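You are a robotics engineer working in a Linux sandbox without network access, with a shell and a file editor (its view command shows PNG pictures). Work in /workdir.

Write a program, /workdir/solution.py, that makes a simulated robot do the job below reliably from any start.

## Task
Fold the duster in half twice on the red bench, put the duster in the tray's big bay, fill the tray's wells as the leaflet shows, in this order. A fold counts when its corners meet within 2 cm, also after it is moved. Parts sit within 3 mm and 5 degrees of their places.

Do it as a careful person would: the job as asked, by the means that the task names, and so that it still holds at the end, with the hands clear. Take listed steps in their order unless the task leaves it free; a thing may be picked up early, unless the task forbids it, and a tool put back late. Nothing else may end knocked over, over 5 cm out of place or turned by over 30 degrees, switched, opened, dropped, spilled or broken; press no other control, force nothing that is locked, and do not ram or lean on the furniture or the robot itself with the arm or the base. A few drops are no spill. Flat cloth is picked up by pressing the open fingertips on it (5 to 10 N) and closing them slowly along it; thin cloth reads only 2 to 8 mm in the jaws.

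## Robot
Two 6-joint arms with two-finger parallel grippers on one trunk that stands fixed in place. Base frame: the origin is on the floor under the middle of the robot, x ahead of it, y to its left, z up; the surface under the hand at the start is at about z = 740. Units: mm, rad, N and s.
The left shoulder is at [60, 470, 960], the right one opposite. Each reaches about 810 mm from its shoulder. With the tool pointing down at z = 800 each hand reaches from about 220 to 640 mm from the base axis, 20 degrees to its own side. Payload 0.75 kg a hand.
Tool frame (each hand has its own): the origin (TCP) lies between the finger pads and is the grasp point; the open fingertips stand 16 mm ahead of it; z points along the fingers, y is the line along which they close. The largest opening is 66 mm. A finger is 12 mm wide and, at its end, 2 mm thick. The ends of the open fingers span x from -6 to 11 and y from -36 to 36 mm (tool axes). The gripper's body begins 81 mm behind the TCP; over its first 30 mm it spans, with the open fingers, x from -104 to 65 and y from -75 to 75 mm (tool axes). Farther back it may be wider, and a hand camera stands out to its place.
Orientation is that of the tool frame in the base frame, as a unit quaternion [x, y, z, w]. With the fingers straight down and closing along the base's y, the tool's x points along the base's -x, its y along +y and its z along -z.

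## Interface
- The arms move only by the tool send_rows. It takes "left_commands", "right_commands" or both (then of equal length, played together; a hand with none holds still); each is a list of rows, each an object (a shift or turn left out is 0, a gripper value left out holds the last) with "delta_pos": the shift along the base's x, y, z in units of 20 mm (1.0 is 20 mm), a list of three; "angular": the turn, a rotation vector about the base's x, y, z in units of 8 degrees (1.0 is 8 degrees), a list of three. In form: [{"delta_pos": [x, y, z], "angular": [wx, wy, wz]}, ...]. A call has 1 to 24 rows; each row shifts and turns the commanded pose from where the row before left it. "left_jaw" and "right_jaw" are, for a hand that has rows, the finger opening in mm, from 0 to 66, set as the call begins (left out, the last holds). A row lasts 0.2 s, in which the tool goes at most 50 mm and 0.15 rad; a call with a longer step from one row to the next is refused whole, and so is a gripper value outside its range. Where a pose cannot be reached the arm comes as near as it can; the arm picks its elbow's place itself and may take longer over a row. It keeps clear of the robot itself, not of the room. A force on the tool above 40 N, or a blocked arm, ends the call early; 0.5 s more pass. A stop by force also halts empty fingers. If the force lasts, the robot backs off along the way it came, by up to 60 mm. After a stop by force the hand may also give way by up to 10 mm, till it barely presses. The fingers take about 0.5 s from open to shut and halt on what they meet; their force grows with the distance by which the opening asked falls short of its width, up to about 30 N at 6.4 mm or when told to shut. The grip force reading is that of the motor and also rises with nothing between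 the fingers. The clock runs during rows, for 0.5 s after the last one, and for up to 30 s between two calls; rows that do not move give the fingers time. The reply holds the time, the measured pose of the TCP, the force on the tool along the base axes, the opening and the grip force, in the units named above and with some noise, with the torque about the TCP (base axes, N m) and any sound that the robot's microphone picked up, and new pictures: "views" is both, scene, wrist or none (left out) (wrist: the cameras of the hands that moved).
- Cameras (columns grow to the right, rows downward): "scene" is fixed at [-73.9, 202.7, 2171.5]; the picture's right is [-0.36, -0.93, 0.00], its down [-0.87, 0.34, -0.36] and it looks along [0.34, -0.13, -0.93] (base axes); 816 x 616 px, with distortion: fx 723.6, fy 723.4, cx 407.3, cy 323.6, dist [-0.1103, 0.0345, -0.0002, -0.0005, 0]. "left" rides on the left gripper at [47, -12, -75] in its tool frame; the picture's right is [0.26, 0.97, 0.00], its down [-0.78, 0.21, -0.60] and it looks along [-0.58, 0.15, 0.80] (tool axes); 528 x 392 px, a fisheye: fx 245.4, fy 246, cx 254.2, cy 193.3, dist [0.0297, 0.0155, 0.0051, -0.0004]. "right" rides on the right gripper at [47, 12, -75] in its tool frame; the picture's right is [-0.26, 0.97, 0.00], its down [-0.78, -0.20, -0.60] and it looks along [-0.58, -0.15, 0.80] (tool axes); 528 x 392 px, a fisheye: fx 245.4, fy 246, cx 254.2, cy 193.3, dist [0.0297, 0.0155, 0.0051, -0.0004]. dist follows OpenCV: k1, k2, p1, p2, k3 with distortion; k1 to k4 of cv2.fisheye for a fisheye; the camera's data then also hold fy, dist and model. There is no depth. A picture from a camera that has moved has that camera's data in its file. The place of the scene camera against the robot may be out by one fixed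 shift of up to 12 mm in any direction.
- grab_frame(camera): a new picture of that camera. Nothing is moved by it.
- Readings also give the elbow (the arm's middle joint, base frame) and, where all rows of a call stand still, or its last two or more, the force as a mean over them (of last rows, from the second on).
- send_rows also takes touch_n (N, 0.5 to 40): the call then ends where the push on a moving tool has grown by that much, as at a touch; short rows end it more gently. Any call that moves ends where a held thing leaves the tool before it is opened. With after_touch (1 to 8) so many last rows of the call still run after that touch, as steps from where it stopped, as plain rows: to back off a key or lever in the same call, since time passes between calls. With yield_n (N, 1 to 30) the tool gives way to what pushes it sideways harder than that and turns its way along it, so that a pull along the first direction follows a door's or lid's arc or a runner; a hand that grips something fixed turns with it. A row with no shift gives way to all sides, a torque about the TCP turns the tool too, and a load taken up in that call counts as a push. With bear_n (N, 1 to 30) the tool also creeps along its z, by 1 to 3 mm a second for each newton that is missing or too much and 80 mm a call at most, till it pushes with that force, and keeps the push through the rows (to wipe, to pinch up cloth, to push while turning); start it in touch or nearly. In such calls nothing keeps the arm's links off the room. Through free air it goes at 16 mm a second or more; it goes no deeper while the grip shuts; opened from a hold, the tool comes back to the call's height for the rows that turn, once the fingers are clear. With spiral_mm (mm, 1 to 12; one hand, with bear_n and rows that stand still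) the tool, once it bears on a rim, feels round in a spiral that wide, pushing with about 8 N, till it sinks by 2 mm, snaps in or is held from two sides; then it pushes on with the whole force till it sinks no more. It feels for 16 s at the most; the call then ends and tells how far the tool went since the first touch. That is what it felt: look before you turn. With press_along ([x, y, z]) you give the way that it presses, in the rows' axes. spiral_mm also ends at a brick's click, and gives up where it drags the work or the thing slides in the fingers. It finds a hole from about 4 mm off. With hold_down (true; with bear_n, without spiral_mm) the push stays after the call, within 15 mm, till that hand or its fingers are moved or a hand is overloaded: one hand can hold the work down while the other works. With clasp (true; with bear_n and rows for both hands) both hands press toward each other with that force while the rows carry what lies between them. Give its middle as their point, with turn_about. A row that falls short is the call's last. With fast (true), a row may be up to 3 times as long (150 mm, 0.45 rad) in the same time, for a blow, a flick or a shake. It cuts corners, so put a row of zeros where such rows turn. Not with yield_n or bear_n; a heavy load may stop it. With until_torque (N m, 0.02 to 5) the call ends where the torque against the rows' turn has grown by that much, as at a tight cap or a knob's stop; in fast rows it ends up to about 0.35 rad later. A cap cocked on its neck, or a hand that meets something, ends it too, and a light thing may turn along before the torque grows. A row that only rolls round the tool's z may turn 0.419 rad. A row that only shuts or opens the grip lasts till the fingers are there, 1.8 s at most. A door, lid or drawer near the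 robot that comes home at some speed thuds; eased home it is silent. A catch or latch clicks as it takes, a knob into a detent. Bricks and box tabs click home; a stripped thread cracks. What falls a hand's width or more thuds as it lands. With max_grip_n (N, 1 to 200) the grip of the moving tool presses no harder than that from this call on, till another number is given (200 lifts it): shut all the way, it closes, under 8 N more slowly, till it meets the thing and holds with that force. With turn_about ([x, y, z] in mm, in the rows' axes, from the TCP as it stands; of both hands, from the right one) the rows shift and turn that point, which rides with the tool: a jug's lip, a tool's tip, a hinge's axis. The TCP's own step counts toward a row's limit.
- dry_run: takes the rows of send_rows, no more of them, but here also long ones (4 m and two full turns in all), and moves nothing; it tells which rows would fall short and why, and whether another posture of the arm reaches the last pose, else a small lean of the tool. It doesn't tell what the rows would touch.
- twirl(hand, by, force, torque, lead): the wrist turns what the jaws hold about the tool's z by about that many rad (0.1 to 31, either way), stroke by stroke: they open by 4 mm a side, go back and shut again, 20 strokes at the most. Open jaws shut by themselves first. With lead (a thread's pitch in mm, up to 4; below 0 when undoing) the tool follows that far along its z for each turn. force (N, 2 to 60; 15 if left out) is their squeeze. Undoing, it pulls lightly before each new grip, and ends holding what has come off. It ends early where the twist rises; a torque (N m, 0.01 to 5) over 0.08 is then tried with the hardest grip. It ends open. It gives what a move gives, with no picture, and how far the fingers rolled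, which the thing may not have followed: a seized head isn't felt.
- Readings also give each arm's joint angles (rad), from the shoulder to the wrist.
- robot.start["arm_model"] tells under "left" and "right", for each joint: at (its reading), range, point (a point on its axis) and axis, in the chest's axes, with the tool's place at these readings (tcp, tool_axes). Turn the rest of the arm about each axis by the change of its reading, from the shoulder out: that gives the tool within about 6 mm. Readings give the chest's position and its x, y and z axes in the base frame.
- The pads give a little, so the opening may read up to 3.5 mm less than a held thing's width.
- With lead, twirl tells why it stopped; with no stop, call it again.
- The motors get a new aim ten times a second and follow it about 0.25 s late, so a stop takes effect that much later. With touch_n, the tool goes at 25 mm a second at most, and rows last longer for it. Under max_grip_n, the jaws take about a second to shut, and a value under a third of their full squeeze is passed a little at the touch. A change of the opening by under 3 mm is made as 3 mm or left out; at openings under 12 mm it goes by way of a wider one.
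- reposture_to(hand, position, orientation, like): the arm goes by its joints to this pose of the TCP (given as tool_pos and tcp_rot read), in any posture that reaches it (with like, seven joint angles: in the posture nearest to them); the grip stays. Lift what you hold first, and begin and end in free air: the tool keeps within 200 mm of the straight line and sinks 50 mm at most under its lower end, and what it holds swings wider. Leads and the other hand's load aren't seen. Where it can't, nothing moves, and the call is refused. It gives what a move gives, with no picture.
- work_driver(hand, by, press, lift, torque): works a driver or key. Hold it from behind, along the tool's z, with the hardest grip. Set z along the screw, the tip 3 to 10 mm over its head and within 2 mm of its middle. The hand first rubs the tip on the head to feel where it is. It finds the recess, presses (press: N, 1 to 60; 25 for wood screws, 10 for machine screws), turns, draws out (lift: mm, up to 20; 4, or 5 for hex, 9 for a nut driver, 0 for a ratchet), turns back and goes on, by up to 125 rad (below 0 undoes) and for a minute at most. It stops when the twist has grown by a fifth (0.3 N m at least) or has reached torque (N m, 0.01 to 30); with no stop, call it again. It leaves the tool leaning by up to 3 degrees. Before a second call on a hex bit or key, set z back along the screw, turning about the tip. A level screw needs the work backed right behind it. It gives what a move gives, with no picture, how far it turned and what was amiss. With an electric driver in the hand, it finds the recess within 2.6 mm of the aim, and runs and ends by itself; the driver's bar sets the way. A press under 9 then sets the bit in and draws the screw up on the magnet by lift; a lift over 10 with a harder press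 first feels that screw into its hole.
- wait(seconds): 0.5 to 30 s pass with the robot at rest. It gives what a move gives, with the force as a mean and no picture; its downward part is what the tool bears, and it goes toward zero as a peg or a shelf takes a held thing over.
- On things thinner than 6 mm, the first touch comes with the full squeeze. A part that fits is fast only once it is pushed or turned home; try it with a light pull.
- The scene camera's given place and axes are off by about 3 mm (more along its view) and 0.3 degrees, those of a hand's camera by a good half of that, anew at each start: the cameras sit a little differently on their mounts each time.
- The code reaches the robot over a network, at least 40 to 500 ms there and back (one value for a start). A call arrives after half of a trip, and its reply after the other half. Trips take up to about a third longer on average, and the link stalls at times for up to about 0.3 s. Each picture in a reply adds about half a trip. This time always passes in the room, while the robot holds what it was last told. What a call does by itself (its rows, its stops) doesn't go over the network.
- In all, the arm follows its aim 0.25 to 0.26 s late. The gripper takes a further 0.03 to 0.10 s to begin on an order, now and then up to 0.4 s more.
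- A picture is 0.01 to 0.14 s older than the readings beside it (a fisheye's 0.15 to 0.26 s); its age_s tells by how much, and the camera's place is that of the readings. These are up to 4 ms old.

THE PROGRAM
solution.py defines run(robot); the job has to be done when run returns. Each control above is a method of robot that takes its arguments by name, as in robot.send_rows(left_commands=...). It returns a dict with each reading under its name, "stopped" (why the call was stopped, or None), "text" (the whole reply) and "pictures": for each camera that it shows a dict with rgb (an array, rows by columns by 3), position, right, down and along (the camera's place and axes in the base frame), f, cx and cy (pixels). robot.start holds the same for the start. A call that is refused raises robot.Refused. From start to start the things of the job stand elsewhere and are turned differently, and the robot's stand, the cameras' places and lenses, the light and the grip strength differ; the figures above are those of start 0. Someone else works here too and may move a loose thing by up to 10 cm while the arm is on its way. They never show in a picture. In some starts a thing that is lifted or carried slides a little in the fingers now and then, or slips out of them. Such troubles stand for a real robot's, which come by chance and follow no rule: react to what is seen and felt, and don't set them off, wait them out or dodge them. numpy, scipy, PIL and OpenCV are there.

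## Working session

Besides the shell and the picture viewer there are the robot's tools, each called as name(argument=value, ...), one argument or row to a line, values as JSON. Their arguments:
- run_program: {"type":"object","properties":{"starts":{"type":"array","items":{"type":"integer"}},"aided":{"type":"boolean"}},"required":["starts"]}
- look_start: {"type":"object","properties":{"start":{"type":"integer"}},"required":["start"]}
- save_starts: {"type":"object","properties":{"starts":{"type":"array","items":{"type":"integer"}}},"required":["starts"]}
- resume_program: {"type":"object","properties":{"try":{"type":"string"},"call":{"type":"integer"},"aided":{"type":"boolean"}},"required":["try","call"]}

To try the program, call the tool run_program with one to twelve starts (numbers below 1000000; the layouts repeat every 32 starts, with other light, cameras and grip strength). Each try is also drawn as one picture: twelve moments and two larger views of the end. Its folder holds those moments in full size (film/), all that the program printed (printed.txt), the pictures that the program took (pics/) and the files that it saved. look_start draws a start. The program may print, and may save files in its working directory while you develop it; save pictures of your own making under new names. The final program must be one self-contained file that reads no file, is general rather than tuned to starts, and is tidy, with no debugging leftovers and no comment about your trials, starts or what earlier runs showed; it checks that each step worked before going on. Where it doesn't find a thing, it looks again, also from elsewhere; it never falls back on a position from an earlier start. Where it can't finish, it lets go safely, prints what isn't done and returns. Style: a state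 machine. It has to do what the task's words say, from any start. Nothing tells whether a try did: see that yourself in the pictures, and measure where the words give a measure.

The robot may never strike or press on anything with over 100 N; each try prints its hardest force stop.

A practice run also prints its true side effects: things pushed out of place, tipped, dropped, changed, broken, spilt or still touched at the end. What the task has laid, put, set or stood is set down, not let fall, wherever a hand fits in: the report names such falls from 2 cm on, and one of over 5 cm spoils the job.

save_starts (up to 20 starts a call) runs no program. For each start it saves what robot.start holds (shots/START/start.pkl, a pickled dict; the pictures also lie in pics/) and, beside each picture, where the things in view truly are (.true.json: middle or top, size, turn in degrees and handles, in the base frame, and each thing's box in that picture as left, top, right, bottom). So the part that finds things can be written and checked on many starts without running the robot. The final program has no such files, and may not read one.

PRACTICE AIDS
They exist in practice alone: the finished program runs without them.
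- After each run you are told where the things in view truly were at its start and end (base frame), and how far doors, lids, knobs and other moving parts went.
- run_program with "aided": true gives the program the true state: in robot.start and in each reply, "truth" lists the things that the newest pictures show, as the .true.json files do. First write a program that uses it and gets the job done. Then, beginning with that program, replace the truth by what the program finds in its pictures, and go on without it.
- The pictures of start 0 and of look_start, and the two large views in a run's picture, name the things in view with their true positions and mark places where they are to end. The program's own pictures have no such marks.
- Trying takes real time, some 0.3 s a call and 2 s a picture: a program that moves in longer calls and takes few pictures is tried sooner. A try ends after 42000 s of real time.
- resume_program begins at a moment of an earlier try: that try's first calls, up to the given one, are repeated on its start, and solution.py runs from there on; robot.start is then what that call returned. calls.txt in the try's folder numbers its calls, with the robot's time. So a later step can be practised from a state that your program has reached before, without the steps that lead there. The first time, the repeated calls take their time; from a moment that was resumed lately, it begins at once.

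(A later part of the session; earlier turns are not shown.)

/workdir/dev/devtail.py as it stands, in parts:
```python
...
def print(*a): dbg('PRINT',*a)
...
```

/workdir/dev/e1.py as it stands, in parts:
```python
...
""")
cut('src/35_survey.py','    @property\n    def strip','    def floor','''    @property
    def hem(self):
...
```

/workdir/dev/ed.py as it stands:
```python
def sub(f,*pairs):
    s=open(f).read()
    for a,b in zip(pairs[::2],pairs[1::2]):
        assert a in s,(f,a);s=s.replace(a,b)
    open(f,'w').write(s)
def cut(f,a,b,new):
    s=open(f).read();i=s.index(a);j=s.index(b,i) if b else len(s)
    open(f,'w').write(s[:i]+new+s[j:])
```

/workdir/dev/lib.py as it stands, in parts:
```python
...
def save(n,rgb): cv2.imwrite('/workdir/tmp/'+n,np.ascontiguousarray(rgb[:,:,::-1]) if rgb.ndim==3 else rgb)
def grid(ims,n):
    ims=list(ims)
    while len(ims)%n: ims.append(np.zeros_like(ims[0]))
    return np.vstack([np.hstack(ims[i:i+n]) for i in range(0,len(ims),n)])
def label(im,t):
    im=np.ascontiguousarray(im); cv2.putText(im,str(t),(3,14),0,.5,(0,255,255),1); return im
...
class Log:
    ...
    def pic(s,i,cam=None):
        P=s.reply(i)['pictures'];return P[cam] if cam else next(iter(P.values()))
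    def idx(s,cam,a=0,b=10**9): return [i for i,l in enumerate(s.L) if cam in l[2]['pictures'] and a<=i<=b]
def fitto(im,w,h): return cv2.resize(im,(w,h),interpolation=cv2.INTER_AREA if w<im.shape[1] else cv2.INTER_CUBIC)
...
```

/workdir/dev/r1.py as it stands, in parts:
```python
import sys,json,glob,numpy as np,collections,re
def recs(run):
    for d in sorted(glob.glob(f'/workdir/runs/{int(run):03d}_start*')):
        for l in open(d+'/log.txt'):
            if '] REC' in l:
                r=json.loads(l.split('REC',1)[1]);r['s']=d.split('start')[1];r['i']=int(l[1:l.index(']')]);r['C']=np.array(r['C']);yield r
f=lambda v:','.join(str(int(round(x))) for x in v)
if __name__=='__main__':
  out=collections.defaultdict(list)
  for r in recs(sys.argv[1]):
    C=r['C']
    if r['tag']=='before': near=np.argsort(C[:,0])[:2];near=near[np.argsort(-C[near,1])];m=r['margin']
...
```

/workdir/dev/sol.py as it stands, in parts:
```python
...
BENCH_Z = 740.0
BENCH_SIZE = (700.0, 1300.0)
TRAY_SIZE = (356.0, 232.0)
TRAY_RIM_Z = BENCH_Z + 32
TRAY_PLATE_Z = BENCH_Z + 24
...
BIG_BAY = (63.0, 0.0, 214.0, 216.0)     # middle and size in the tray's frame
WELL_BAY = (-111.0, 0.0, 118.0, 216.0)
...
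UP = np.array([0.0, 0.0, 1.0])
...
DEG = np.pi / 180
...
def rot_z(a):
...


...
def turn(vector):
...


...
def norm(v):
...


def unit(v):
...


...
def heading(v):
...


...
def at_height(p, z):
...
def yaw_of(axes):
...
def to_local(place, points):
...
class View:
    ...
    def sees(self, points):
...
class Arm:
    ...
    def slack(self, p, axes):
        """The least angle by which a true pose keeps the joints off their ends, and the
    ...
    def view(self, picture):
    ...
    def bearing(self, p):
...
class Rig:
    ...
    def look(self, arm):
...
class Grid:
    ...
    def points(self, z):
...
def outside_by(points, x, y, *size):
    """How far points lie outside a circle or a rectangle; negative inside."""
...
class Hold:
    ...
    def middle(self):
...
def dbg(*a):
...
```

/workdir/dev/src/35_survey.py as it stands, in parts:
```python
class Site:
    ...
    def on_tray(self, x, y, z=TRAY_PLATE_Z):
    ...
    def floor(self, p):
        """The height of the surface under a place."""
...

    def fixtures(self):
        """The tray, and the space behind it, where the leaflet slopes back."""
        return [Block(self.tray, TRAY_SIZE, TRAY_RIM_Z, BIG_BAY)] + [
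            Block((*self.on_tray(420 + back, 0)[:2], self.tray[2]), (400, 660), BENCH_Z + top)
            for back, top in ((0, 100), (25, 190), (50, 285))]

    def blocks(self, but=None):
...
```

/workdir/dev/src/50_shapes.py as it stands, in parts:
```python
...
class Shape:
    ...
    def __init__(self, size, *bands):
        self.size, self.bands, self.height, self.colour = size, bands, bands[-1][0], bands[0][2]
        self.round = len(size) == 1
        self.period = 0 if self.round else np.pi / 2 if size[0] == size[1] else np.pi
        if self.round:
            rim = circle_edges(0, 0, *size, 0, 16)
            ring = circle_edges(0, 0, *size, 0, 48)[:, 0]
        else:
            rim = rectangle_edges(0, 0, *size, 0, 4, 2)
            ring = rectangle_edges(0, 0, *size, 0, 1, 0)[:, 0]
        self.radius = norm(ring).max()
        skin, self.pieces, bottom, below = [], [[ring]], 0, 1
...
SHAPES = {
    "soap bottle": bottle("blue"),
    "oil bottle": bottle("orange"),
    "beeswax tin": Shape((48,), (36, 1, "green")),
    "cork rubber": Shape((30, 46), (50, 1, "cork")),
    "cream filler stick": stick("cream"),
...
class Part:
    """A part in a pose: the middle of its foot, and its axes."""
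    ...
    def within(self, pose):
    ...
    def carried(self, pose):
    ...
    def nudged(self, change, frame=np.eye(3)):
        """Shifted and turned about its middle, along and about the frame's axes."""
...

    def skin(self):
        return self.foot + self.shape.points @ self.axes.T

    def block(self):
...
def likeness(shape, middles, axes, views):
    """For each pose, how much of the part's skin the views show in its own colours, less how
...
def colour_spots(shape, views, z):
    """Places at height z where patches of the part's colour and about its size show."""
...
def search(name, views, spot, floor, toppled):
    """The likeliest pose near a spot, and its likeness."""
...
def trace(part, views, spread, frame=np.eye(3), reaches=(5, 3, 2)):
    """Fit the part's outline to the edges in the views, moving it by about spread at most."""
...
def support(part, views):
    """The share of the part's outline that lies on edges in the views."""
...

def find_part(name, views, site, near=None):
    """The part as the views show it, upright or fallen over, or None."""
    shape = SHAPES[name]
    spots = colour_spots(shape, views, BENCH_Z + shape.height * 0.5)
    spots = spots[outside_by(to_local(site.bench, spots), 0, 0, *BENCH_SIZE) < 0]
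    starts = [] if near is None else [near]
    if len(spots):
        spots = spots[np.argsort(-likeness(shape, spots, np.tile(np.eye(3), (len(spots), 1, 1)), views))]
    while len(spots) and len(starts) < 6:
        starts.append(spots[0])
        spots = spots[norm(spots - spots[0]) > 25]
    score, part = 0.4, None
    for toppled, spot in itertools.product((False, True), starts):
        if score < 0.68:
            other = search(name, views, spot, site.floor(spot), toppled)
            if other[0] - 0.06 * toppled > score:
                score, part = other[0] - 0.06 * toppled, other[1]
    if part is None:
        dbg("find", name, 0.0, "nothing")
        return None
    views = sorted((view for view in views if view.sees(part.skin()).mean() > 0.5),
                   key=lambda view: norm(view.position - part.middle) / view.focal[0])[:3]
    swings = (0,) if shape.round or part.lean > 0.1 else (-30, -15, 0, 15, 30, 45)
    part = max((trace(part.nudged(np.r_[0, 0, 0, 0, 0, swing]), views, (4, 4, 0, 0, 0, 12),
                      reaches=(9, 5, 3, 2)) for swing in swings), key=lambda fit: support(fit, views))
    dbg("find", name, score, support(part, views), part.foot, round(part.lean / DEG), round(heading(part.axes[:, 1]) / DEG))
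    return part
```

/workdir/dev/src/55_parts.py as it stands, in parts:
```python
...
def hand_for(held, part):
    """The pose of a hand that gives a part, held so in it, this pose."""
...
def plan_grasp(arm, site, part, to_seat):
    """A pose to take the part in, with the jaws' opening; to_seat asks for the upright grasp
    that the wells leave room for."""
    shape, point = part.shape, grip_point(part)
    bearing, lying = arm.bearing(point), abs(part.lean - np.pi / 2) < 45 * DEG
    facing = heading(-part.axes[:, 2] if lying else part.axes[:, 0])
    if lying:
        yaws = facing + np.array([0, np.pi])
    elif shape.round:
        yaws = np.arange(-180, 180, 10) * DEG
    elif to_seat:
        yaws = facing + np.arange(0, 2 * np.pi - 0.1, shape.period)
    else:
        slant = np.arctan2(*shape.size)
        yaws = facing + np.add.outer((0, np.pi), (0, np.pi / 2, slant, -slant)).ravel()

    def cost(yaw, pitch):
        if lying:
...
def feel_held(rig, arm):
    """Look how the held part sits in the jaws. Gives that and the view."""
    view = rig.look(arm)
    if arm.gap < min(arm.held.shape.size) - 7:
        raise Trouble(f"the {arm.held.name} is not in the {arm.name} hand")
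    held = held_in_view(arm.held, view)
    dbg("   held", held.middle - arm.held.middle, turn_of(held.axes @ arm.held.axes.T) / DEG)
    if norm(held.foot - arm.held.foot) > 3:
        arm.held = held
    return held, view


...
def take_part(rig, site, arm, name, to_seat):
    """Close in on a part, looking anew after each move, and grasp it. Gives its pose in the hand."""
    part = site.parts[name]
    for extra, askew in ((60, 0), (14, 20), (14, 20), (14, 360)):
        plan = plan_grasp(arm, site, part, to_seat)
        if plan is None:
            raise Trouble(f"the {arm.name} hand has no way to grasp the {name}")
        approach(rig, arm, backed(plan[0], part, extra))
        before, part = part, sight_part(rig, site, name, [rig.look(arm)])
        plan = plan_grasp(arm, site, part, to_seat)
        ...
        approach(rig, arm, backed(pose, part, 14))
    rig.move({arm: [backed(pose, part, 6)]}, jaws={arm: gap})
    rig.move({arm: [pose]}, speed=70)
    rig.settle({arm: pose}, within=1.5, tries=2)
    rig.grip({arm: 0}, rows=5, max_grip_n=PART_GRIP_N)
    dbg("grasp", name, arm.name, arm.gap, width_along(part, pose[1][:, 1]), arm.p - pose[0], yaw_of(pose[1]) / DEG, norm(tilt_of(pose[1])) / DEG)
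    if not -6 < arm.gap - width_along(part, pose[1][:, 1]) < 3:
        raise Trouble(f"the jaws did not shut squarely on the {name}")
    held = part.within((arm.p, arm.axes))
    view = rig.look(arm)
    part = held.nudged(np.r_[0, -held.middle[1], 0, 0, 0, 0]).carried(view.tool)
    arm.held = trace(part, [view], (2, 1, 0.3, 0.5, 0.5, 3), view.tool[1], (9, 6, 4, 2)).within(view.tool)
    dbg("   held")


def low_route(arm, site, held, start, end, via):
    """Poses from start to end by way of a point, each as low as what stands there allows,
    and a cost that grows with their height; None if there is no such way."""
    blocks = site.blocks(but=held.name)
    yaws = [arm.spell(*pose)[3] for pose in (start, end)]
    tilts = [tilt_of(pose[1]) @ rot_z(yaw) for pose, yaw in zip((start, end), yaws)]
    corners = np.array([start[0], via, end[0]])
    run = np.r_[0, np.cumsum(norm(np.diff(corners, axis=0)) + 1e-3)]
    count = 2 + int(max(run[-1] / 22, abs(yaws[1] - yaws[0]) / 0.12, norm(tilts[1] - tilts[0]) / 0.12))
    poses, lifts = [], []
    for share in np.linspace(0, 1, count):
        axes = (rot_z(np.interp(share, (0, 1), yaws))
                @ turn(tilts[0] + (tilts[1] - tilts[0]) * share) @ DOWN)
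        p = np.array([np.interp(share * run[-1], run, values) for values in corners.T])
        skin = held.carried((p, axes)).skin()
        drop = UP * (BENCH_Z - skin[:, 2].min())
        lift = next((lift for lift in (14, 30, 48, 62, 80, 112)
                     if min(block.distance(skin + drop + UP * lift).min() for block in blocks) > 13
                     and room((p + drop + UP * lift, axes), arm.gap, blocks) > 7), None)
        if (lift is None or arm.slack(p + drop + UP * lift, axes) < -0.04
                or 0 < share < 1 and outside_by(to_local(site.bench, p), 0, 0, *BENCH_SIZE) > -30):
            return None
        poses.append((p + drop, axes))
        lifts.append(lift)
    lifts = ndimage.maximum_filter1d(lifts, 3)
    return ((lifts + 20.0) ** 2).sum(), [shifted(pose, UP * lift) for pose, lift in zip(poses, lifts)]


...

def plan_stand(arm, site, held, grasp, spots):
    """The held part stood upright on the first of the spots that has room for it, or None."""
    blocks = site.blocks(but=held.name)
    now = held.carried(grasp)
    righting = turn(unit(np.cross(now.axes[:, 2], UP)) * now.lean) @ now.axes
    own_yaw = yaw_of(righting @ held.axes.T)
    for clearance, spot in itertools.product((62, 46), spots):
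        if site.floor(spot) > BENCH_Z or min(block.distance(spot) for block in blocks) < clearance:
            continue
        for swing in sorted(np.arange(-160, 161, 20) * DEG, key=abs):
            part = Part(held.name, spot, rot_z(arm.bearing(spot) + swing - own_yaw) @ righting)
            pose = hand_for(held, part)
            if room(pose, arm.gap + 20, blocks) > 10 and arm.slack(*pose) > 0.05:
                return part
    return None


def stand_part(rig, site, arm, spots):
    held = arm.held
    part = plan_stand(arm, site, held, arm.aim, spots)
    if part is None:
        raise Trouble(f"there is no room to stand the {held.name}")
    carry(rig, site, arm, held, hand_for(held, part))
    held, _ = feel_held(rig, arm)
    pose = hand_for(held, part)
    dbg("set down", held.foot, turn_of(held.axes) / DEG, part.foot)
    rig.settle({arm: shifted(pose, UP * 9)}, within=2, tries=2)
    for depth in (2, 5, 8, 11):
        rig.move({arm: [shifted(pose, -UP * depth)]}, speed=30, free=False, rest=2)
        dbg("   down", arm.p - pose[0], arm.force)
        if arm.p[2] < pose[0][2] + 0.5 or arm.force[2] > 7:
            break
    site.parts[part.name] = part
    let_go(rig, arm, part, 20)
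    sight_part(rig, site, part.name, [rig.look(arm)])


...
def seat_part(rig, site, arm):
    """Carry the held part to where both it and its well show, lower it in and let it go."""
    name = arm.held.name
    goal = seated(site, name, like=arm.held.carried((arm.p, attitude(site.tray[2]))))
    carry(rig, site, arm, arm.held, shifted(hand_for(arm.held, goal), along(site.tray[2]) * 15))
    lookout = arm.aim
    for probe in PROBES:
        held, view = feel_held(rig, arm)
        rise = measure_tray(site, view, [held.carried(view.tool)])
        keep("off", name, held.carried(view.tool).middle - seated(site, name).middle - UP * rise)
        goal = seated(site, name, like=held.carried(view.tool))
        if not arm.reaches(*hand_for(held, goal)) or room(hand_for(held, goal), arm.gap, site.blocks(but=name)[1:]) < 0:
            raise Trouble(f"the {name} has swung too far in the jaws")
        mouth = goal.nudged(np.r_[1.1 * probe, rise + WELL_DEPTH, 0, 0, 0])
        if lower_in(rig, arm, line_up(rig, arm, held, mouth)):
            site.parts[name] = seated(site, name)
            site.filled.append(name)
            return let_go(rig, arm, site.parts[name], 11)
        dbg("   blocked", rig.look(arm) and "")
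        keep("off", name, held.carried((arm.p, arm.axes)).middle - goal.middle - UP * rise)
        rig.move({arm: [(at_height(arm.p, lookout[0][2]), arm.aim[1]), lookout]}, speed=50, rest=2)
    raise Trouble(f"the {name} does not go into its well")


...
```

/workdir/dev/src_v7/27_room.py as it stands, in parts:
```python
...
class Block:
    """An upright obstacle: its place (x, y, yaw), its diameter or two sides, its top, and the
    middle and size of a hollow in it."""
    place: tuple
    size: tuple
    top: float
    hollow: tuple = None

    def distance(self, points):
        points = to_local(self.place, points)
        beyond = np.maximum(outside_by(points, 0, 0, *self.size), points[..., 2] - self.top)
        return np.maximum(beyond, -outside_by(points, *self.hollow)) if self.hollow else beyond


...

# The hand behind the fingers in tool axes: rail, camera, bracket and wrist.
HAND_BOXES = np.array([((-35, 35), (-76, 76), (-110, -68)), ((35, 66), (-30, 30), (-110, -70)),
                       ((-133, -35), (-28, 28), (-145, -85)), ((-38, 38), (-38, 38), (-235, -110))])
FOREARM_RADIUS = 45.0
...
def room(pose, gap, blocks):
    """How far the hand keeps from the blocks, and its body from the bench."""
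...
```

View /workdir/tmp/a.png

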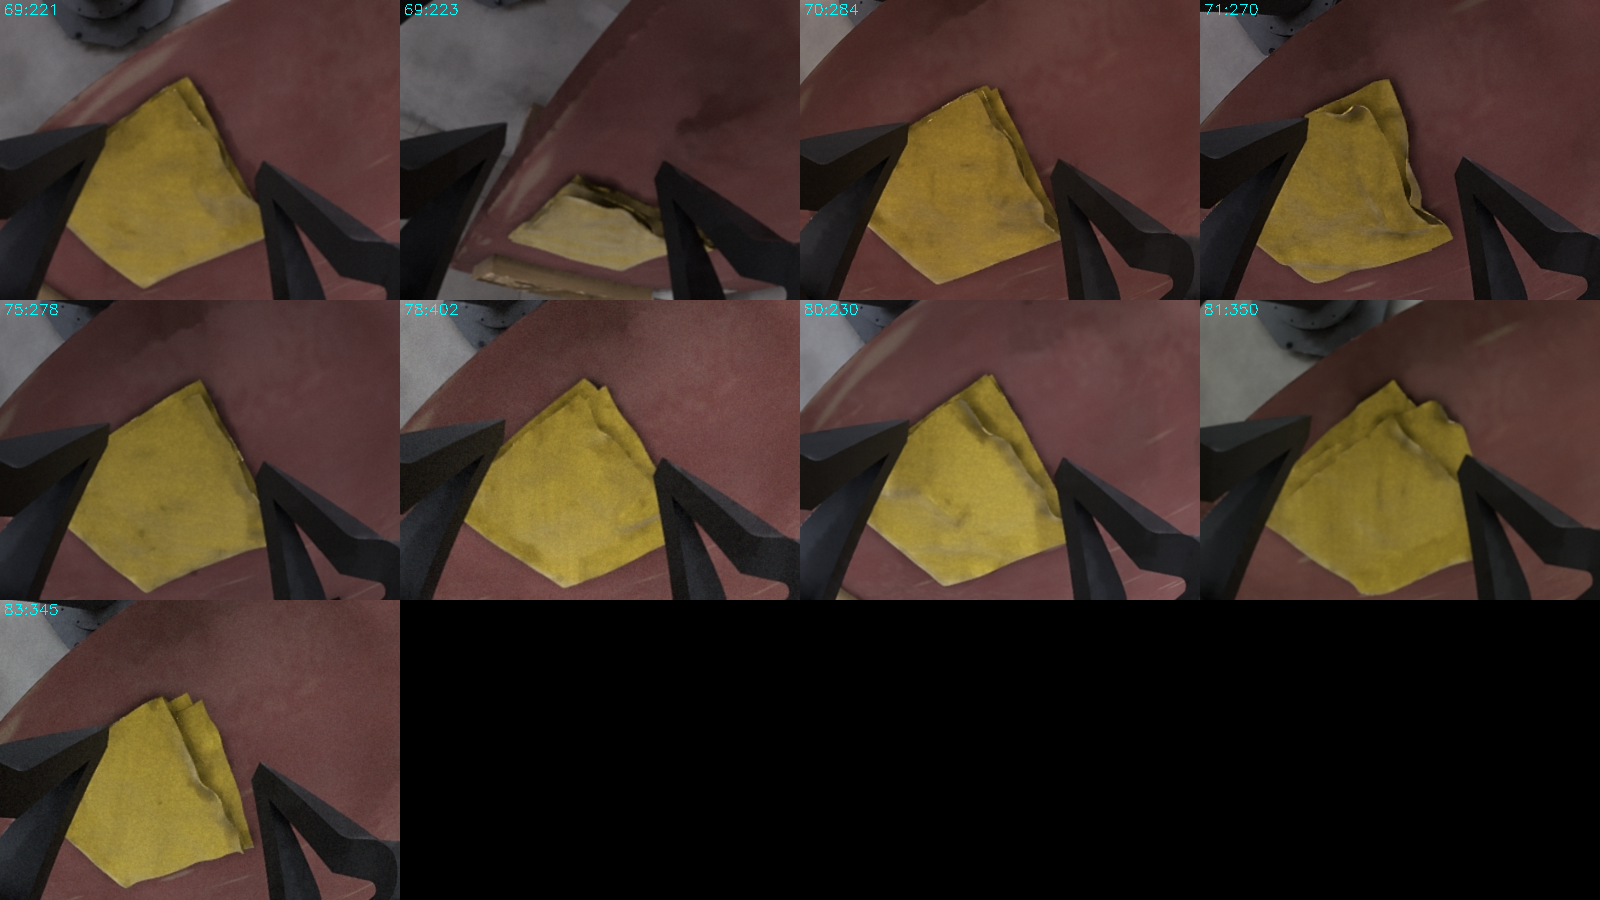

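```bash
cd /workdir/dev; for i in $(seq 5 30); do echo "exp$i: $(grep -o 'def [a-zA-Z0-9_]*' exp$i.py | cut -c5- | tr '\n' ' ') $(grep -o '^#.*' exp$i.py | head -2 | cut -c1-100)"; done; grep -il "middle" exp*.py | tr '\n' ' '; for v in src_v*; do echo $v $(grep -ho '^def [a-z_]*' $v/4*.py | cut -c5- | tr '\n' ' ' | cut -c1-20); grep -h -A2 '^def fold_again\|^def fold_twice' $v/4*.py | cut -c1-130; done; for s in 69 70 71 75 78 80 81 82 83 84 87; do echo $s $(awk '/STATE stow/{f=1} f&&/pinched/{print;exit}' /workdir/runs/054_start$s/log.txt | cut -c1-100) $(grep -o '"box": [^}]*' /workdir/runs/054_start$s/log.txt); done
```

```text
exp5: hold run go go2  
exp6: run  
exp7: clear_lane inway cloth second run  
exp8: run  
exp9: first second run  
exp10: run at  
exp11: run  
exp12: run poses go over  
exp13: grab run poses go over  
exp14: run tq  
exp15: grab fold2 go see over stow2 run  
exp16: grab fold2 stow2 run  
exp17: desc tipped fold2 lpose go over stow2 run  
exp18: run C  
exp19: run rel  
exp20: desc fold2 go stow2 run  
exp21: run C  
exp22: desc pinch_edge least letgo fold1 fold2 go stow2 run  
exp23: run  
exp24: run  
exp25: peek stow read_duster next_part run  
exp26: trial run  
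exp27: fold1 run  
exp28: TC rec f1 f2 fold_once fold_again read_duster run  
exp29: peek fold_once fold_again smooth stow next_part read_duster run  
exp30: nudge peek fold_again wipe smooth check_bay read_duster run  
exp10.py exp28.py exp4.py src_v1 largest_patch cloth_
src_v2 largest_patch cloth_
def fold_again(rig, site, outline, corners):
    """Lift the folded duster by the middles of its long sides, and lay it down toward the tray."""
    near = np.array([corners[arm].point for arm in rig.arms])
src_v3 largest_patch cloth_
def fold_again(rig, site, outline, corners):
    """Fold the once folded duster, taking it by the middles of its open edge and its crease."""
    near = np.array([corners[arm].point for arm in rig.arms])
src_v4 largest_patch cloth_
def fold_again(rig, site, corners):
    """Fold the once folded duster: the left hand carries its right end over to its left end and
    wipes it flat, while the right hand watches that no ply stays behind."""
src_v5 largest_patch cloth_
def fold_again(rig, site, corners):
    """Fold the once folded duster: the left hand carries its right end over to its left end and
    wipes it flat, while the right hand watches that no ply stays behind."""
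src_v6 largest_patch cloth_
def fold_again(rig, site, corner):
    """Fold the once folded duster, held by its right end; corner is the open one of that end."""
    ahead, margin = corner.ways[0], END_MARGIN
src_v7 largest_patch cloth_
def fold_again(rig, site, corners):
    """Lift the once folded duster's right end, draw its left end into the reach of both hands
    and lay the one on the other."""
69 [235] pinched [2.6] [array([473.2, -43.7, 751. ])] "box": [161.4, 162.6]
70 [295] pinched [2.6] [array([451.6, -31.9, 752.3])] "box": [163.5, 163.5]
71 [281] pinched [3.4] [array([414.3, -27. , 751.4])] "box": [164.1, 175.8]
75 [289] pinched [2.0] [array([450.1, -19.7, 750.7])] "box": [162.6, 164.0]
78 [413] pinched [3.1] [array([453.4, -16.1, 754.1])] "box": [162.7, 162.9]
80 [240] pinched [2.7] [array([447.1, -20.2, 747.8])] "box": [161.8, 162.5]
81 [362] pinched [3.0] [array([424.9, -33.3, 750.5])] "box": [172.6, 183.8]
82 [253] pinched [2.6] [array([466.4, -18.3, 754.6])] "box": [159.1, 161.2]
83 [356] pinched [2.5] [array([439.3, -41.6, 754.3])] "box": [165.9, 169.4]
84 [228] pinched [2.3] [array([436.2, -32.3, 753.6])] "box": [165.0, 169.4]
87 [254] pinched [2.9] [array([462.6, -27.9, 754.2])] "box": [163.2, 174.0]
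```

```bash
cd /workdir/dev; cat > r11.py <<'E'
from r1 import *
line=''
for r in recs(sys.argv[1]):
    C=r['C'];t=r['tag']
    if t=='before':
        print(line);near=np.argsort(C[:,0])[:2];near=near[np.argsort(-C[near,1])];stage=1;line=f"{r['s']}:"
        far=sorted([i for i in range(4) if i not in near],key=lambda i:-C[i,1]);o=[far[0],near[0],near[1],far[1]]
    if t=='strip': stage=2;line+=' D '+f(C[o[3]][:2])
    if stage==2 and t in('strip','over','down2','F2','W0','W1'): line+=f' {t} '+f(C[o[0]][:2])
    if stage==2 and t=='over': line+=' seen '+f(r['ends'][:2])
    if t=='down2': line+=' tips '+f(r['tips'][0])+'|'+f(r['tips'][1])
print(line)
E
python3 r11.py 054; grep -h "fine" /workdir/runs/054_start*/log.txt | cut -c1-60
```

```text
69: D 331,-90 strip 315,226 over 323,61 seen 331,60 down2 323,61 tips 367,24,758|474,32,758 F2 322,93 W0 321,93 W1 320,93
70: D 333,-85 strip 314,227 over 322,62 seen 319,62 down2 322,62 tips 356,28,758|463,36,758 F2 323,103 W0 321,104 W1 321,106
71: D 312,-74 strip 305,239 over 286,72 seen 286,73 down2 284,76 tips 322,38,756|428,44,757 F2 289,121 W0 292,117 W1 293,119
75: D 318,-77 strip 308,239 over 312,78 seen 316,78 down2 313,77 tips 352,43,757|459,45,755 F2 312,116 W0 312,116 W1 309,115
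77: D 326,-75 strip 316,236 over 317,89 seen 314,90 down2 317,89 tips 349,53,757|455,57,757 F2 316,90 W0 317,89 W1 318,92
78: D 315,-90 strip 324,211 over 310,59 seen 301,71 down2 309,61 tips 337,35,758|444,39,759 F2 307,99 W0 306,100 W1 302,102
80: D 304,-65 strip 313,249 over 302,81 seen 306,84 down2 302,81 tips 340,46,757|447,44,758 F2 305,120 W0 304,120 W1 302,119
81: D 328,-96 strip 312,219 over 289,46 seen 301,52 down2 289,50 tips 339,18,758|445,25,758 F2 287,76 W0 285,79 W1 285,81
82: D 334,-84 strip 320,230 over 329,82 seen 325,80 down2 329,81 tips 361,45,757|468,49,750 F2 329,118 W0 330,118 W1 330,118
83: D 310,-91 strip 305,221 over 301,67 seen 304,69 down2 301,68 tips 339,35,756|448,36,757 F2 305,104 W0 305,106 W1 306,110
84: D 316,-77 strip 310,238 over 307,70 seen 309,72 down2 307,70 tips 345,34,759|451,39,756 F2 307,113 W0 307,114 W1 305,113
87: D 321,-91 strip 315,221 over 320,62 seen 320,59 down2 319,60 tips 356,24,753|463,30,759 F2 319,105 W0 319,103 W1 318,103
[38] fine [648.1  -0.1  -0. ] [ 525.1 -305.5   -0. ] [1.1 3.
[41] fine [585.2 -98.9  -0. ] [ 462.9 -404.4   -0. ] [1.4 2.
[38] fine [590.5 -98.8   0. ] [ 469.  -404.3    0. ] [1.2 1.
[38] fine [ 593.3 -101.1   -0. ] [ 470.1 -406.3   -0. ] [1.4
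[38] fine [ 584.1 -101.9   -0. ] [ 461.5 -406.8   -0. ] [1.4
[39] fine [591.3 -95.1   0. ] [ 471.1 -401.1    0. ] [1.3 2.
[38] fine [592.4   4.6   0. ] [ 472.7 -301.7    0. ] [1.4 3.
[39] fine [ 589.6 -151.1   -0. ] [ 466.7 -456.5   -0. ] [1.3
[38] fine [635.  -52.6  -0. ] [ 512.1 -358.    -0. ] [1.2 2.
[38] fine [594.8 -96.5   0. ] [ 474.6 -402.8    0. ] [1.6 3.
[38] fine [591.2   1.3  -0. ] [ 468.5 -304.2   -0. ] [1.3 3.
[38] fine [643.   -4.2  -0. ] [ 517.4 -308.8   -0. ] [ 1.2  
```

```bash
cd /workdir/dev; cat > v11.py <<'E'
# v11.py run tags starts : hand pictures at REC tags
import sys
from lib import *
from r1 import recs
R=list(recs(sys.argv[1]));ims=[];tags=sys.argv[2].split(',')
for st in sys.argv[3:]:
    st,_,k=st.partition('.');l=Log(sys.argv[1],st)
    for t in tags:
        t,c=t.split(':');c={'l':'left','r':'right'}[c]
        i0=[r['i'] for r in R if r['s']==st and r['tag']=='strip'][int(k or 0)]
        i=[r['i'] for r in R if r['s']==st and r['tag']==t and r['i']>=i0][0];i=l.idx(c,0,i)[-1]
        ims.append(label(fitto(l.pic(i,c)['rgb'][20:320,70:470],320,240),f'{st}:{i} {t} {c[0]}'))
save('a.png',np.uint8(np.clip(grid(ims,len(tags))*1.2,0,255)))
E
python3 v11.py 054 down2:l,down2:r,laid:l,laid:r,W1:l 69 71 80 83
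```

```text
(no output)
```

View /workdir/tmp/a.png

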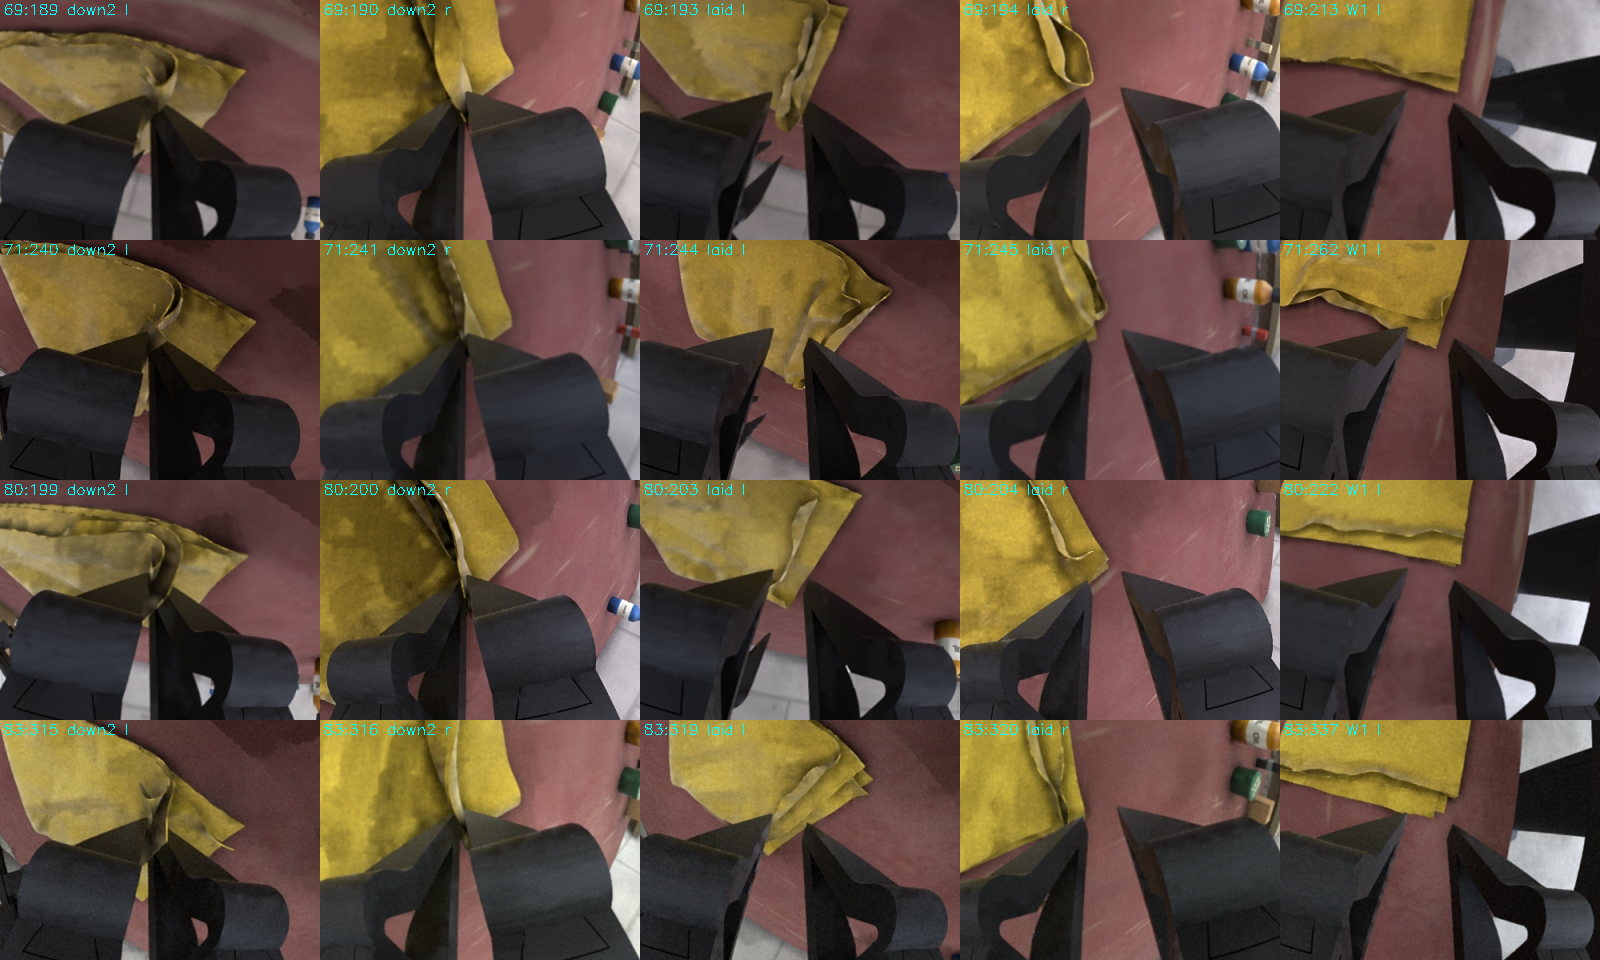

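```bash
cd /workdir/dev; for i in 16 22; do sed -n '/^def stow2/,/^def run/p' exp$i.py | head -22 | cut -c1-220; done; sed -n '/def nudge/,/def peek/p' exp30.py | cut -c1-200; sed -n '/    def eased/,/    def spell/p' src/20_arm.py; python3 v9.py 054 69 70 75 83 84 87
```

```text
def stow2(g,site,o):
    R=g.right
    C=max(o.corners(),key=lambda k:k.point[0]-k.point[1])
    pose=corner_poses(R,site,C,50,0)[0][1]
    P=pinch(g,site,{R:pose},{R:C},50)[R]
    way=along(site.tray[2]-np.pi/4);yaw=heading(-way)+P.twist
    end=site.on_tray(*BIG_BAY[:2],TRAY_FLOOR_Z)+way*100
    for back,h in((280,55),(200,62),(120,62),(50,45),(0,14)):
        g.move({R:[R.eased(end-way*back+UP*h,yaw,tip=TIP)]},speed=60);g.overview();keep('truth',R.gap)
    g.grip({R:24},rows=4);g.move({R:[aloft(R,shifted(R.aim,UP*60),0)]},speed=80)
def run(robot):
def stow2(g,site,o):
    R=g.right
    C=max(o.corners(),key=lambda k:k.point[0]-k.point[1])
    pose=corner_poses(R,site,C,50,0)[0][1]
    P=pinch(g,site,{R:pose},{R:C},50)[R]
    way=along(site.tray[2]-np.pi/4);yaw=heading(-way)+P.twist
    end=site.on_tray(*BIG_BAY[:2],TRAY_FLOOR_Z)+way*100
    for back,h in((280,55),(200,62),(120,62),(50,45),(0,14)):
        g.move({R:[R.eased(end-way*back+UP*h,yaw,tip=TIP)]},speed=60);g.overview();keep('truth',R.gap)
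    g.grip({R:24},rows=4);g.move({R:[aloft(R,shifted(R.aim,UP*60),0)]},speed=80)

EXPO=10
def run(robot):
def nudge(rig,site,K,inward,gap,push):
    arm=rig.left
    ch=pinch_poses(arm,site,K+inward*(gap/2-7),heading(inward)+np.pi/2,gap,lambda y,p:6*abs(wrap(y-heading(inward)-np.pi/2,np.pi)))
    if not ch: return dbg('no nudge')
    p,ax=ch[0][1];pose=p+UP*2,turn(leaning(heading(inward),4*DEG))@ax
    travel(rig,{arm:shifted(pose,UP*30)},jaws={arm:gap});press(rig,{arm:pose});rig.look(arm)
    for k,lead in ((.5,4),(1,0)):
        rig.move({arm:[shifted(arm.aim,inward*((push+7)/4+lead))]},jaws={arm:gap-(push+7)*k},free=False,rest=2)
    rig.look(arm);rec('pushed')
    rig.move({arm:[shifted(pose,inward*(push+7)/2+UP*50)]},speed=50)
class Job3(Job):
    def peek(s,tag,**k):
    def eased(self, p, yaw, tilt=(0.0, 0.0, 0.0), most=60 * DEG, tip=0.0):
        """The pose with the point tip mm ahead of the TCP at p, leaning outward as little as
        it must beyond the given tilt; None where it is out of reach."""
        for lean in np.arange(0, most + 1e-6, 2.5 * DEG):
            axes = attitude(yaw, tilt + leaning(self.bearing(p), lean))
            if self.reaches(p - axes[:, 2] * tip, axes):
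                return p - axes[:, 2] * tip, axes
        return None

    def gazing(self, p, target, below=22 * DEG):
        """A pose at p whose camera has the target this far off the fingers' direction."""
        sight = np.asarray(target, float) - p
        slope = np.arctan2(norm(sight[:2]) + 47, 75 - sight[2])
        poses = (self.eased(np.array(p, float), heading(sight),
                            leaning(heading(sight), (slope - below) * share))
                 for share in (1, 0.8, 0.6, 0.4, 0))
        return next(filter(None, poses), None)

    @property
    def rest(self):
        return np.array([270.0, self.side * 490.0, 1010.0]), attitude(0)

    def spell(self, p, axes):
```

View /workdir/tmp/a.png

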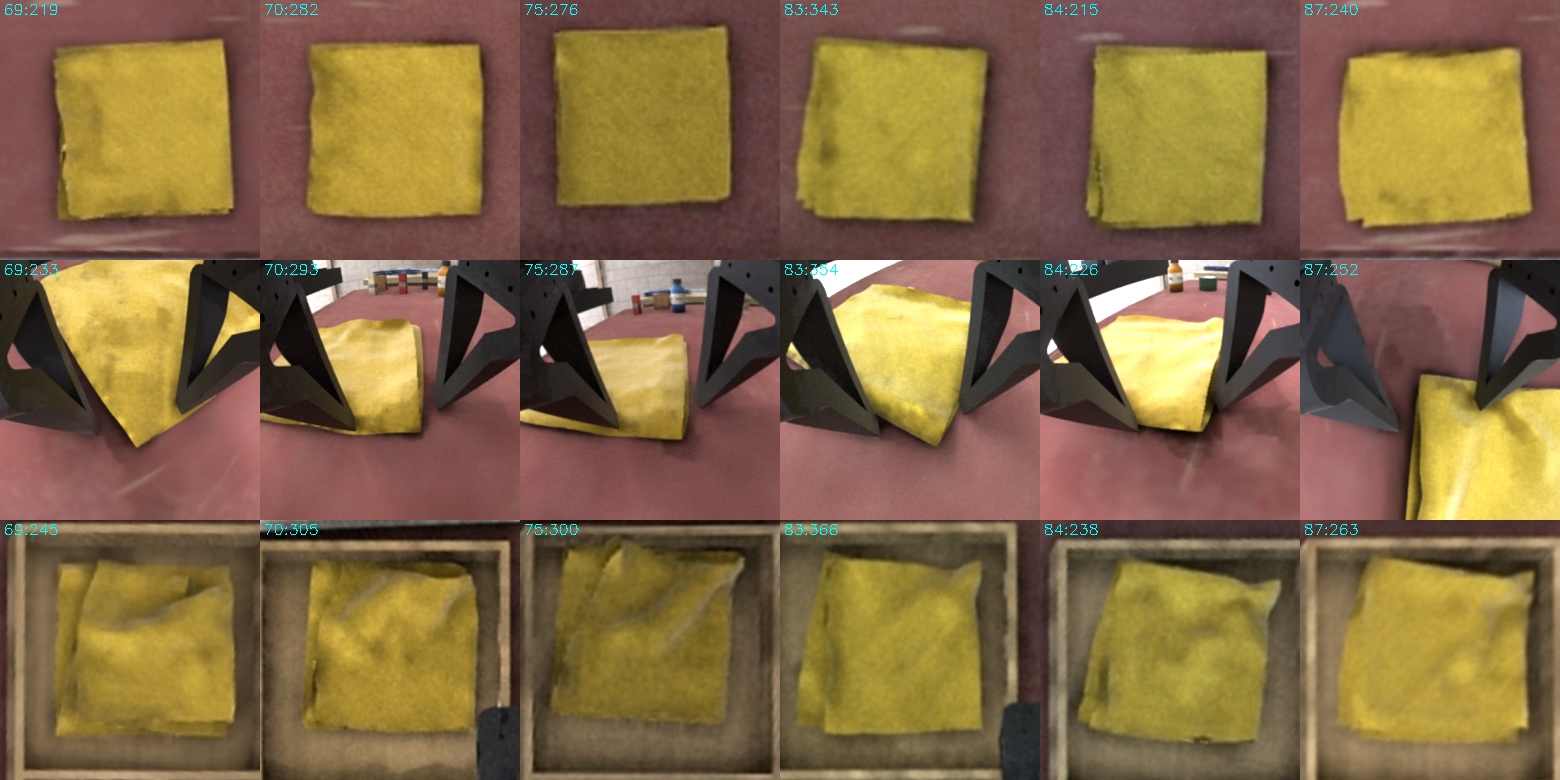

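```bash
cd /workdir/dev; cp -r src src_v8; cat r10.py; python3 r10.py 054 70:305 80:249 83:366 84:238 71:291; cat show.sh; grep -h "find " /workdir/runs/054_start*/log.txt | grep -v nothing | awk '{for(i=1;i<=NF;i++) if($i ~ /^[0-9]\.[0-9][0-9]$/){print $3, $i, $(i+1); break}}' | python3 -c "
import sys,collections,numpy as np
d=collections.defaultdict(list)
for l in sys.stdin: n,a,b=l.split();d[n].append((float(b),float(a)))
for n,v in d.items(): print(n,len(v),sorted(v)[:14])"
```

```text
# corner changes after a call
import sys
from lib import *
for a in sys.argv[2:]:
    st,i0=a.split(':');l=Log(sys.argv[1],st);last=None;out=[]
    for i,x in list(enumerate(l.L))[int(i0):]:
        for t in x[2].get('truth') or []:
            if t['name']=='duster':
                C=np.array(t['own_corners'])
                if last is None or abs(C-last).max()>3:
                    if last is not None: k=abs(C-last).max(1).argmax();out.append(f"{i}:{k}{(C-last)[k].astype(int).tolist()}".replace(' ',''))
                    last=C
    print(st,*out)
70 381:1[-25,-50,-3]
80 330:3[-42,-50,3]
83 445:2[-10,-18,0]
84 332:1[-7,-7,-1]
71 366:1[-13,-7,0]
#!/bin/bash
# show.sh run start from to [exclude]
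awk -F'[][]' -v a=$3 -v b=$4 '$2>=a && $2<=b' /workdir/runs/$1_start$2/log.txt | grep -v " off \[\|  tray \[\|${5:-zzzz}" | sed 's/ filler stick//; s/  */ /g; s/ call .*//' | cut -c1-${W:-130}
beeswax 86 [(0.34, 0.64), (0.34, 0.83), (0.36, 0.83), (0.37, 0.78), (0.37, 0.82), (0.37, 0.83), (0.37, 0.88), (0.39, 0.85), (0.4, 0.84), (0.42, 0.84), (0.45, 0.79), (0.45, 0.8), (0.45, 0.84), (0.46, 0.82)]
soap 75 [(0.55, 0.56), (0.55, 0.88), (0.59, 0.69), (0.61, 0.63), (0.64, 0.66), (0.65, 0.7), (0.66, 0.65), (0.66, 0.66), (0.66, 0.67), (0.66, 0.68), (0.66, 0.69), (0.66, 0.83), (0.66, 0.87), (0.67, 0.84)]
oil 75 [(0.51, 0.71), (0.56, 0.59), (0.58, 0.62), (0.58, 0.66), (0.58, 0.68), (0.59, 0.87), (0.61, 0.87), (0.62, 0.65), (0.63, 0.67), (0.65, 0.64), (0.65, 0.65), (0.65, 0.86), (0.66, 0.82), (0.66, 0.84)]
cork 79 [(0.0, 0.41), (0.0, 0.78), (0.54, 0.88), (0.54, 0.9), (0.59, 0.82), (0.6, 0.86), (0.61, 0.69), (0.64, 0.68), (0.67, 0.71), (0.67, 0.77), (0.67, 0.82), (0.68, 0.9), (0.69, 0.9), (0.69, 0.93)]
cream 79 [(0.6, 0.66), (0.65, 0.6), (0.7, 0.69), (0.72, 0.59), (0.72, 0.82), (0.73, 0.81), (0.73, 0.9), (0.74, 0.82), (0.75, 0.6), (0.75, 0.85), (0.76, 0.52), (0.76, 0.87), (0.77, 0.71), (0.79, 0.5)]
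red 121 [(0.5, 0.71), (0.5, 0.77), (0.63, 0.69), (0.63, 0.71), (0.64, 0.72), (0.64, 0.73), (0.64, 0.74), (0.65, 0.72), (0.65, 0.78), (0.65, 0.86), (0.66, 0.7), (0.66, 0.74), (0.67, 0.71), (0.67, 0.73)]
black 119 [(0.0, 0.69), (0.0, 0.7), (0.0, 0.7), (0.12, 0.6), (0.17, 0.42), (0.24, 0.49), (0.24, 0.51), (0.26, 0.51), (0.27, 0.48), (0.27, 0.5), (0.28, 0.49), (0.3, 0.48), (0.31, 0.49), (0.36, 0.42)]
```

```bash
cd /workdir/dev; cat > e2.py <<'E'
from ed import *
sub('src/27_room.py','''its top, and the
    middle and size of a hollow in it."""''','''its top, and the
    middles and sizes of hollows in it."""''','hollow: tuple = None','hollows: tuple = ()',
'''        beyond = np.maximum(outside_by(points, 0, 0, *self.size), points[..., 2] - self.top)
        return np.maximum(beyond, -outside_by(points, *self.hollow)) if self.hollow else beyond
''','''        return np.max([outside_by(points, 0, 0, *self.size), points[..., 2] - self.top,
                       *(-outside_by(points, *hollow) for hollow in self.hollows)], axis=0)
''',
'''                       ((-133, -35), (-28, 28), (-145, -85)), ((-38, 38), (-38, 38), (-235, -110))])''',
'''                       ((-104, -35), (-28, 28), (-111, -83)), ((-133, -35), (-28, 28), (-145, -111)),
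                       ((-38, 38), (-38, 38), (-235, -110))])''',
'rail, camera, bracket and wrist','rail, camera, two steps of a bracket, and wrist')
sub('src/35_survey.py','''        """The tray, and the space behind it, where the leaflet slopes back."""
        return [Block(self.tray, TRAY_SIZE, TRAY_RIM_Z, BIG_BAY)] + [
            Block((*self.on_tray(420 + back, 0)[:2], self.tray[2]), (400, 660), BENCH_Z + top)
            for back, top in ((0, 100), (25, 190), (50, 285))]
''','''        """The tray, its plate of wells, and the space behind it, where the leaflet slopes back."""
        return [Block(self.tray, TRAY_SIZE, TRAY_RIM_Z, (BIG_BAY, WELL_BAY)),
                self.tray_block(*WELL_BAY, TRAY_PLATE_Z - 3)] + [
            self.tray_block(420 + back, 0, 400, 660, BENCH_Z + top) for back, top in ((0, 100), (25, 190), (50, 285))]
''','''    def fixtures(self):''','''    def tray_block(self, x, y, length, width, top):
        return Block((*self.on_tray(x, y)[:2], self.tray[2]), (length, width), top)

    def fixtures(self):''')
sub('src/50_shapes.py','''        self.round = len(size) == 1
''','''        self.round, self.reversible = len(size) == 1, len(size) == 2
''','''    def skin(self):''','''    def resting_on(self, spot):
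        return Part(self.name, self.foot + spot - at_height(self.middle, self.skin()[:, 2].min()), self.axes)

    def skin(self):''')
cut('src/50_shapes.py','def find_part(',None,'''def refine(part, views):
    """The part fitted to the edges in the three closest views, and its support there."""
    views = sorted((view for view in views if view.sees(part.skin()).mean() > 0.5),
                   key=lambda view: norm(view.position - part.middle) / view.focal[0])[:3]
    swings = (0,) if part.shape.round or part.lean > 0.1 else (-30, -15, 0, 15, 30, 45)
    fits = [trace(part.nudged(np.r_[0, 0, 0, 0, 0, swing]), views, (4, 4, 0, 0, 0, 12), reaches=(9, 5, 3, 2))
            for swing in swings]
    return max(((fit, support(fit, views)) for fit in fits), key=lambda result: result[1])


def find_part(name, views, site, near=None):
    """The part as the views show it, upright or fallen over, or None."""
    shape = SHAPES[name]
    spots = colour_spots(shape, views, BENCH_Z + shape.height * 0.5)
    spots = spots[outside_by(to_local(site.bench, spots), 0, 0, *BENCH_SIZE) < 0]
    starts = [] if near is None else [near]
    if len(spots):
        spots = spots[np.argsort(-likeness(shape, spots, np.tile(np.eye(3), (len(spots), 1, 1)), views))]
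    while len(spots) and len(starts) < 8:
        starts.append(spots[0])
        spots = spots[norm(spots - spots[0]) > 25]
    merit, found = 0.93, None
    for toppled, spot in itertools.product((False, True), starts):
        score, part = search(name, views, spot, site.floor(spot), toppled)
        if score > 0.4:
            part, edges = refine(part, views)
            if score + edges - 0.08 * toppled > merit:
                merit, found = score + edges - 0.08 * toppled, part
                dbg("find", name, score, edges, part.foot, round(part.lean / DEG), round(heading(part.axes[:, 1]) / DEG))
                if score > 0.68 and merit > 1.2:
                    break
    return found
''')
sub('src/55_parts.py','''        if lying:
            return abs(pitch * np.cos(yaw - facing) - 45 * DEG)
''','''        if lying:
            footward = abs(pitch) if shape.reversible else pitch * np.cos(yaw - facing)
            return np.inf if to_seat else abs(footward - 46 * DEG)
''','''    view = rig.look(arm)
    part = held.nudged(np.r_[0, -held.middle[1], 0, 0, 0, 0]).carried(view.tool)
''','''    view = rig.look(arm)
    part = held.nudged(np.r_[0, -held.middle[1], 0, 0, 180 * head_first, 0]).carried(view.tool)
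''','''    held = part.within((arm.p, arm.axes))
''','''    held = part.within((arm.p, arm.axes))
    head_first = held.shape.reversible and held.axes[2, 2] > 0
''','''    blocks = site.blocks(but=held.name)
    yaws = [arm''','''    blocks = site.blocks(but=held.name) + [site.tray_block(*BIG_BAY[:2], 170, 170, BENCH_Z + 48)]
    yaws = [arm''','site.blocks(but=name)[1:]','site.blocks(but=name)',
'and grasp it. Gives its pose in the hand."""','and grasp it."""')
cut('src/55_parts.py','def plan_stand(','def stand_part','''def plan_stand(arm, site, held, grasp, spots):
    """The held part stood upright on the first of the spots that has room for it. Failing that,
    laid there foot outward, so that the next grasp can right it. None if there is no room."""
    blocks = site.blocks(but=held.name)
    now = held.carried(grasp)
    upright = turn(unit(np.cross(now.axes[:, 2], UP)) * now.lean) @ now.axes
    ways = [(rot_z(-yaw_of(upright @ held.axes.T)) @ upright, 160)]
    if now.lean > 45 * DEG:
        ways.append((rot_z(-heading(-now.axes[:, 2])) @ now.axes, 60))
    for (axes, most), clearance, spot in itertools.product(ways, (62, 46), spots):
        if site.floor(spot) > BENCH_Z or min(block.distance(spot) for block in blocks) < clearance:
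            continue
        for swing in sorted(np.arange(-most, most + 1, 20) * DEG, key=abs):
            part = Part(held.name, spot, rot_z(arm.bearing(spot) + swing) @ axes).resting_on(spot)
            pose = hand_for(held, part)
            if room(pose, arm.gap + 20, blocks) > 8 and arm.slack(*pose) > 0.05:
                return part
    return None


''')
E
python3 e2.py; ./build.sh; python3 lint.py; cat q7.py | head -40; cat fake.py | head -50; cat t1.py
```

```text
UNDEFINED smooth RNG
unused ['_b64', '_time', '_zl', 'lattice', 'restore']
unused attrs ['__getattr__']
from q3 import *
import time
D=lambda P:P and ' '.join('%d/%d>%d'%(yaw_of(p[1])/DEG,norm(tilt_of(p[1]))/DEG,heading(p[1][:,2])/DEG) for p in P.values())
for st,dx,dy,rot in ((22,0,0,0),(22,-8,12,4),(0,-8,-12,-4),(4,0,0,0),(9,0,0,0)):
  g,site,d,T=setup(st);L,R=g.arms;ahead=along(rot*DEG);way=np.cross(UP,ahead);K=np.array([site.hem+dx,site.strip_y-157+dy,742]);t=time.time()
  tail=K+way*150
  print(st,site.hem,tail,site.tray)
  for a in (27,115):
    end=tail+ahead*a;back=heading(-way)
    A=[(c,p) for c,p in pinch_poses(L,site,end-way*70,back,24) if room(shifted(p,way*95),24,site.blocks())>5 and abs(wrap(yaw_of(p[1])-back,np.pi))<.3]
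    B=pinch_poses(R,site,end-way*140,back,14)
    r=sorted((ca+cb,i,j) for i,(ca,pa) in enumerate(A) for j,(cb,pb) in enumerate(B))
    n=0
    for k,(c,i,j) in enumerate(r[:1500]):
        P={L:A[i][1],R:B[j][1]}
        if apart(P,24)>10:
            print('   ',a,len(A),len(B),k,D(P),round(apart(P,24)));n+=1
            if n>2:break
from p1 import *
def fake(g):
    def send(rows,jaws=None,**k):
        for a in rows:
            p,ax,q=a.as_read(*a.aim);a.read_pose=p,ax;a.joints=q;a.p,a.axes=a.aim;a.force=np.zeros(3)
        for a,x in (jaws or {}).items(): a.gap=max(x,2)
        return True
    g.send=send
from fake import *
from q3 import setup
sol.VERBOSE=True
for st in (22,9):
    g,site,d,T=setup(st);fake(g);sol.press=lambda *a:0
    for a in (115,27): smooth(g,site,np.array([site.hem+a-10,site.strip_y-12,742]),along(86*DEG))
o=Off('050',54);g=o.rig;s=o.site;s.filled=list(WELLS)[:4]
d=next(d for d in data('050',1) if d['st']=='54' and d['i']==499);v=o.view(499);fake(g);g.look=lambda a:v;g.right.held=d['held']
seat_part(g,s,g.right);print(s.filled);g.look=lambda a:o.view(538);print(sits_in_well(s,'cream filler stick',[view_wells(g,s,150)]))
```

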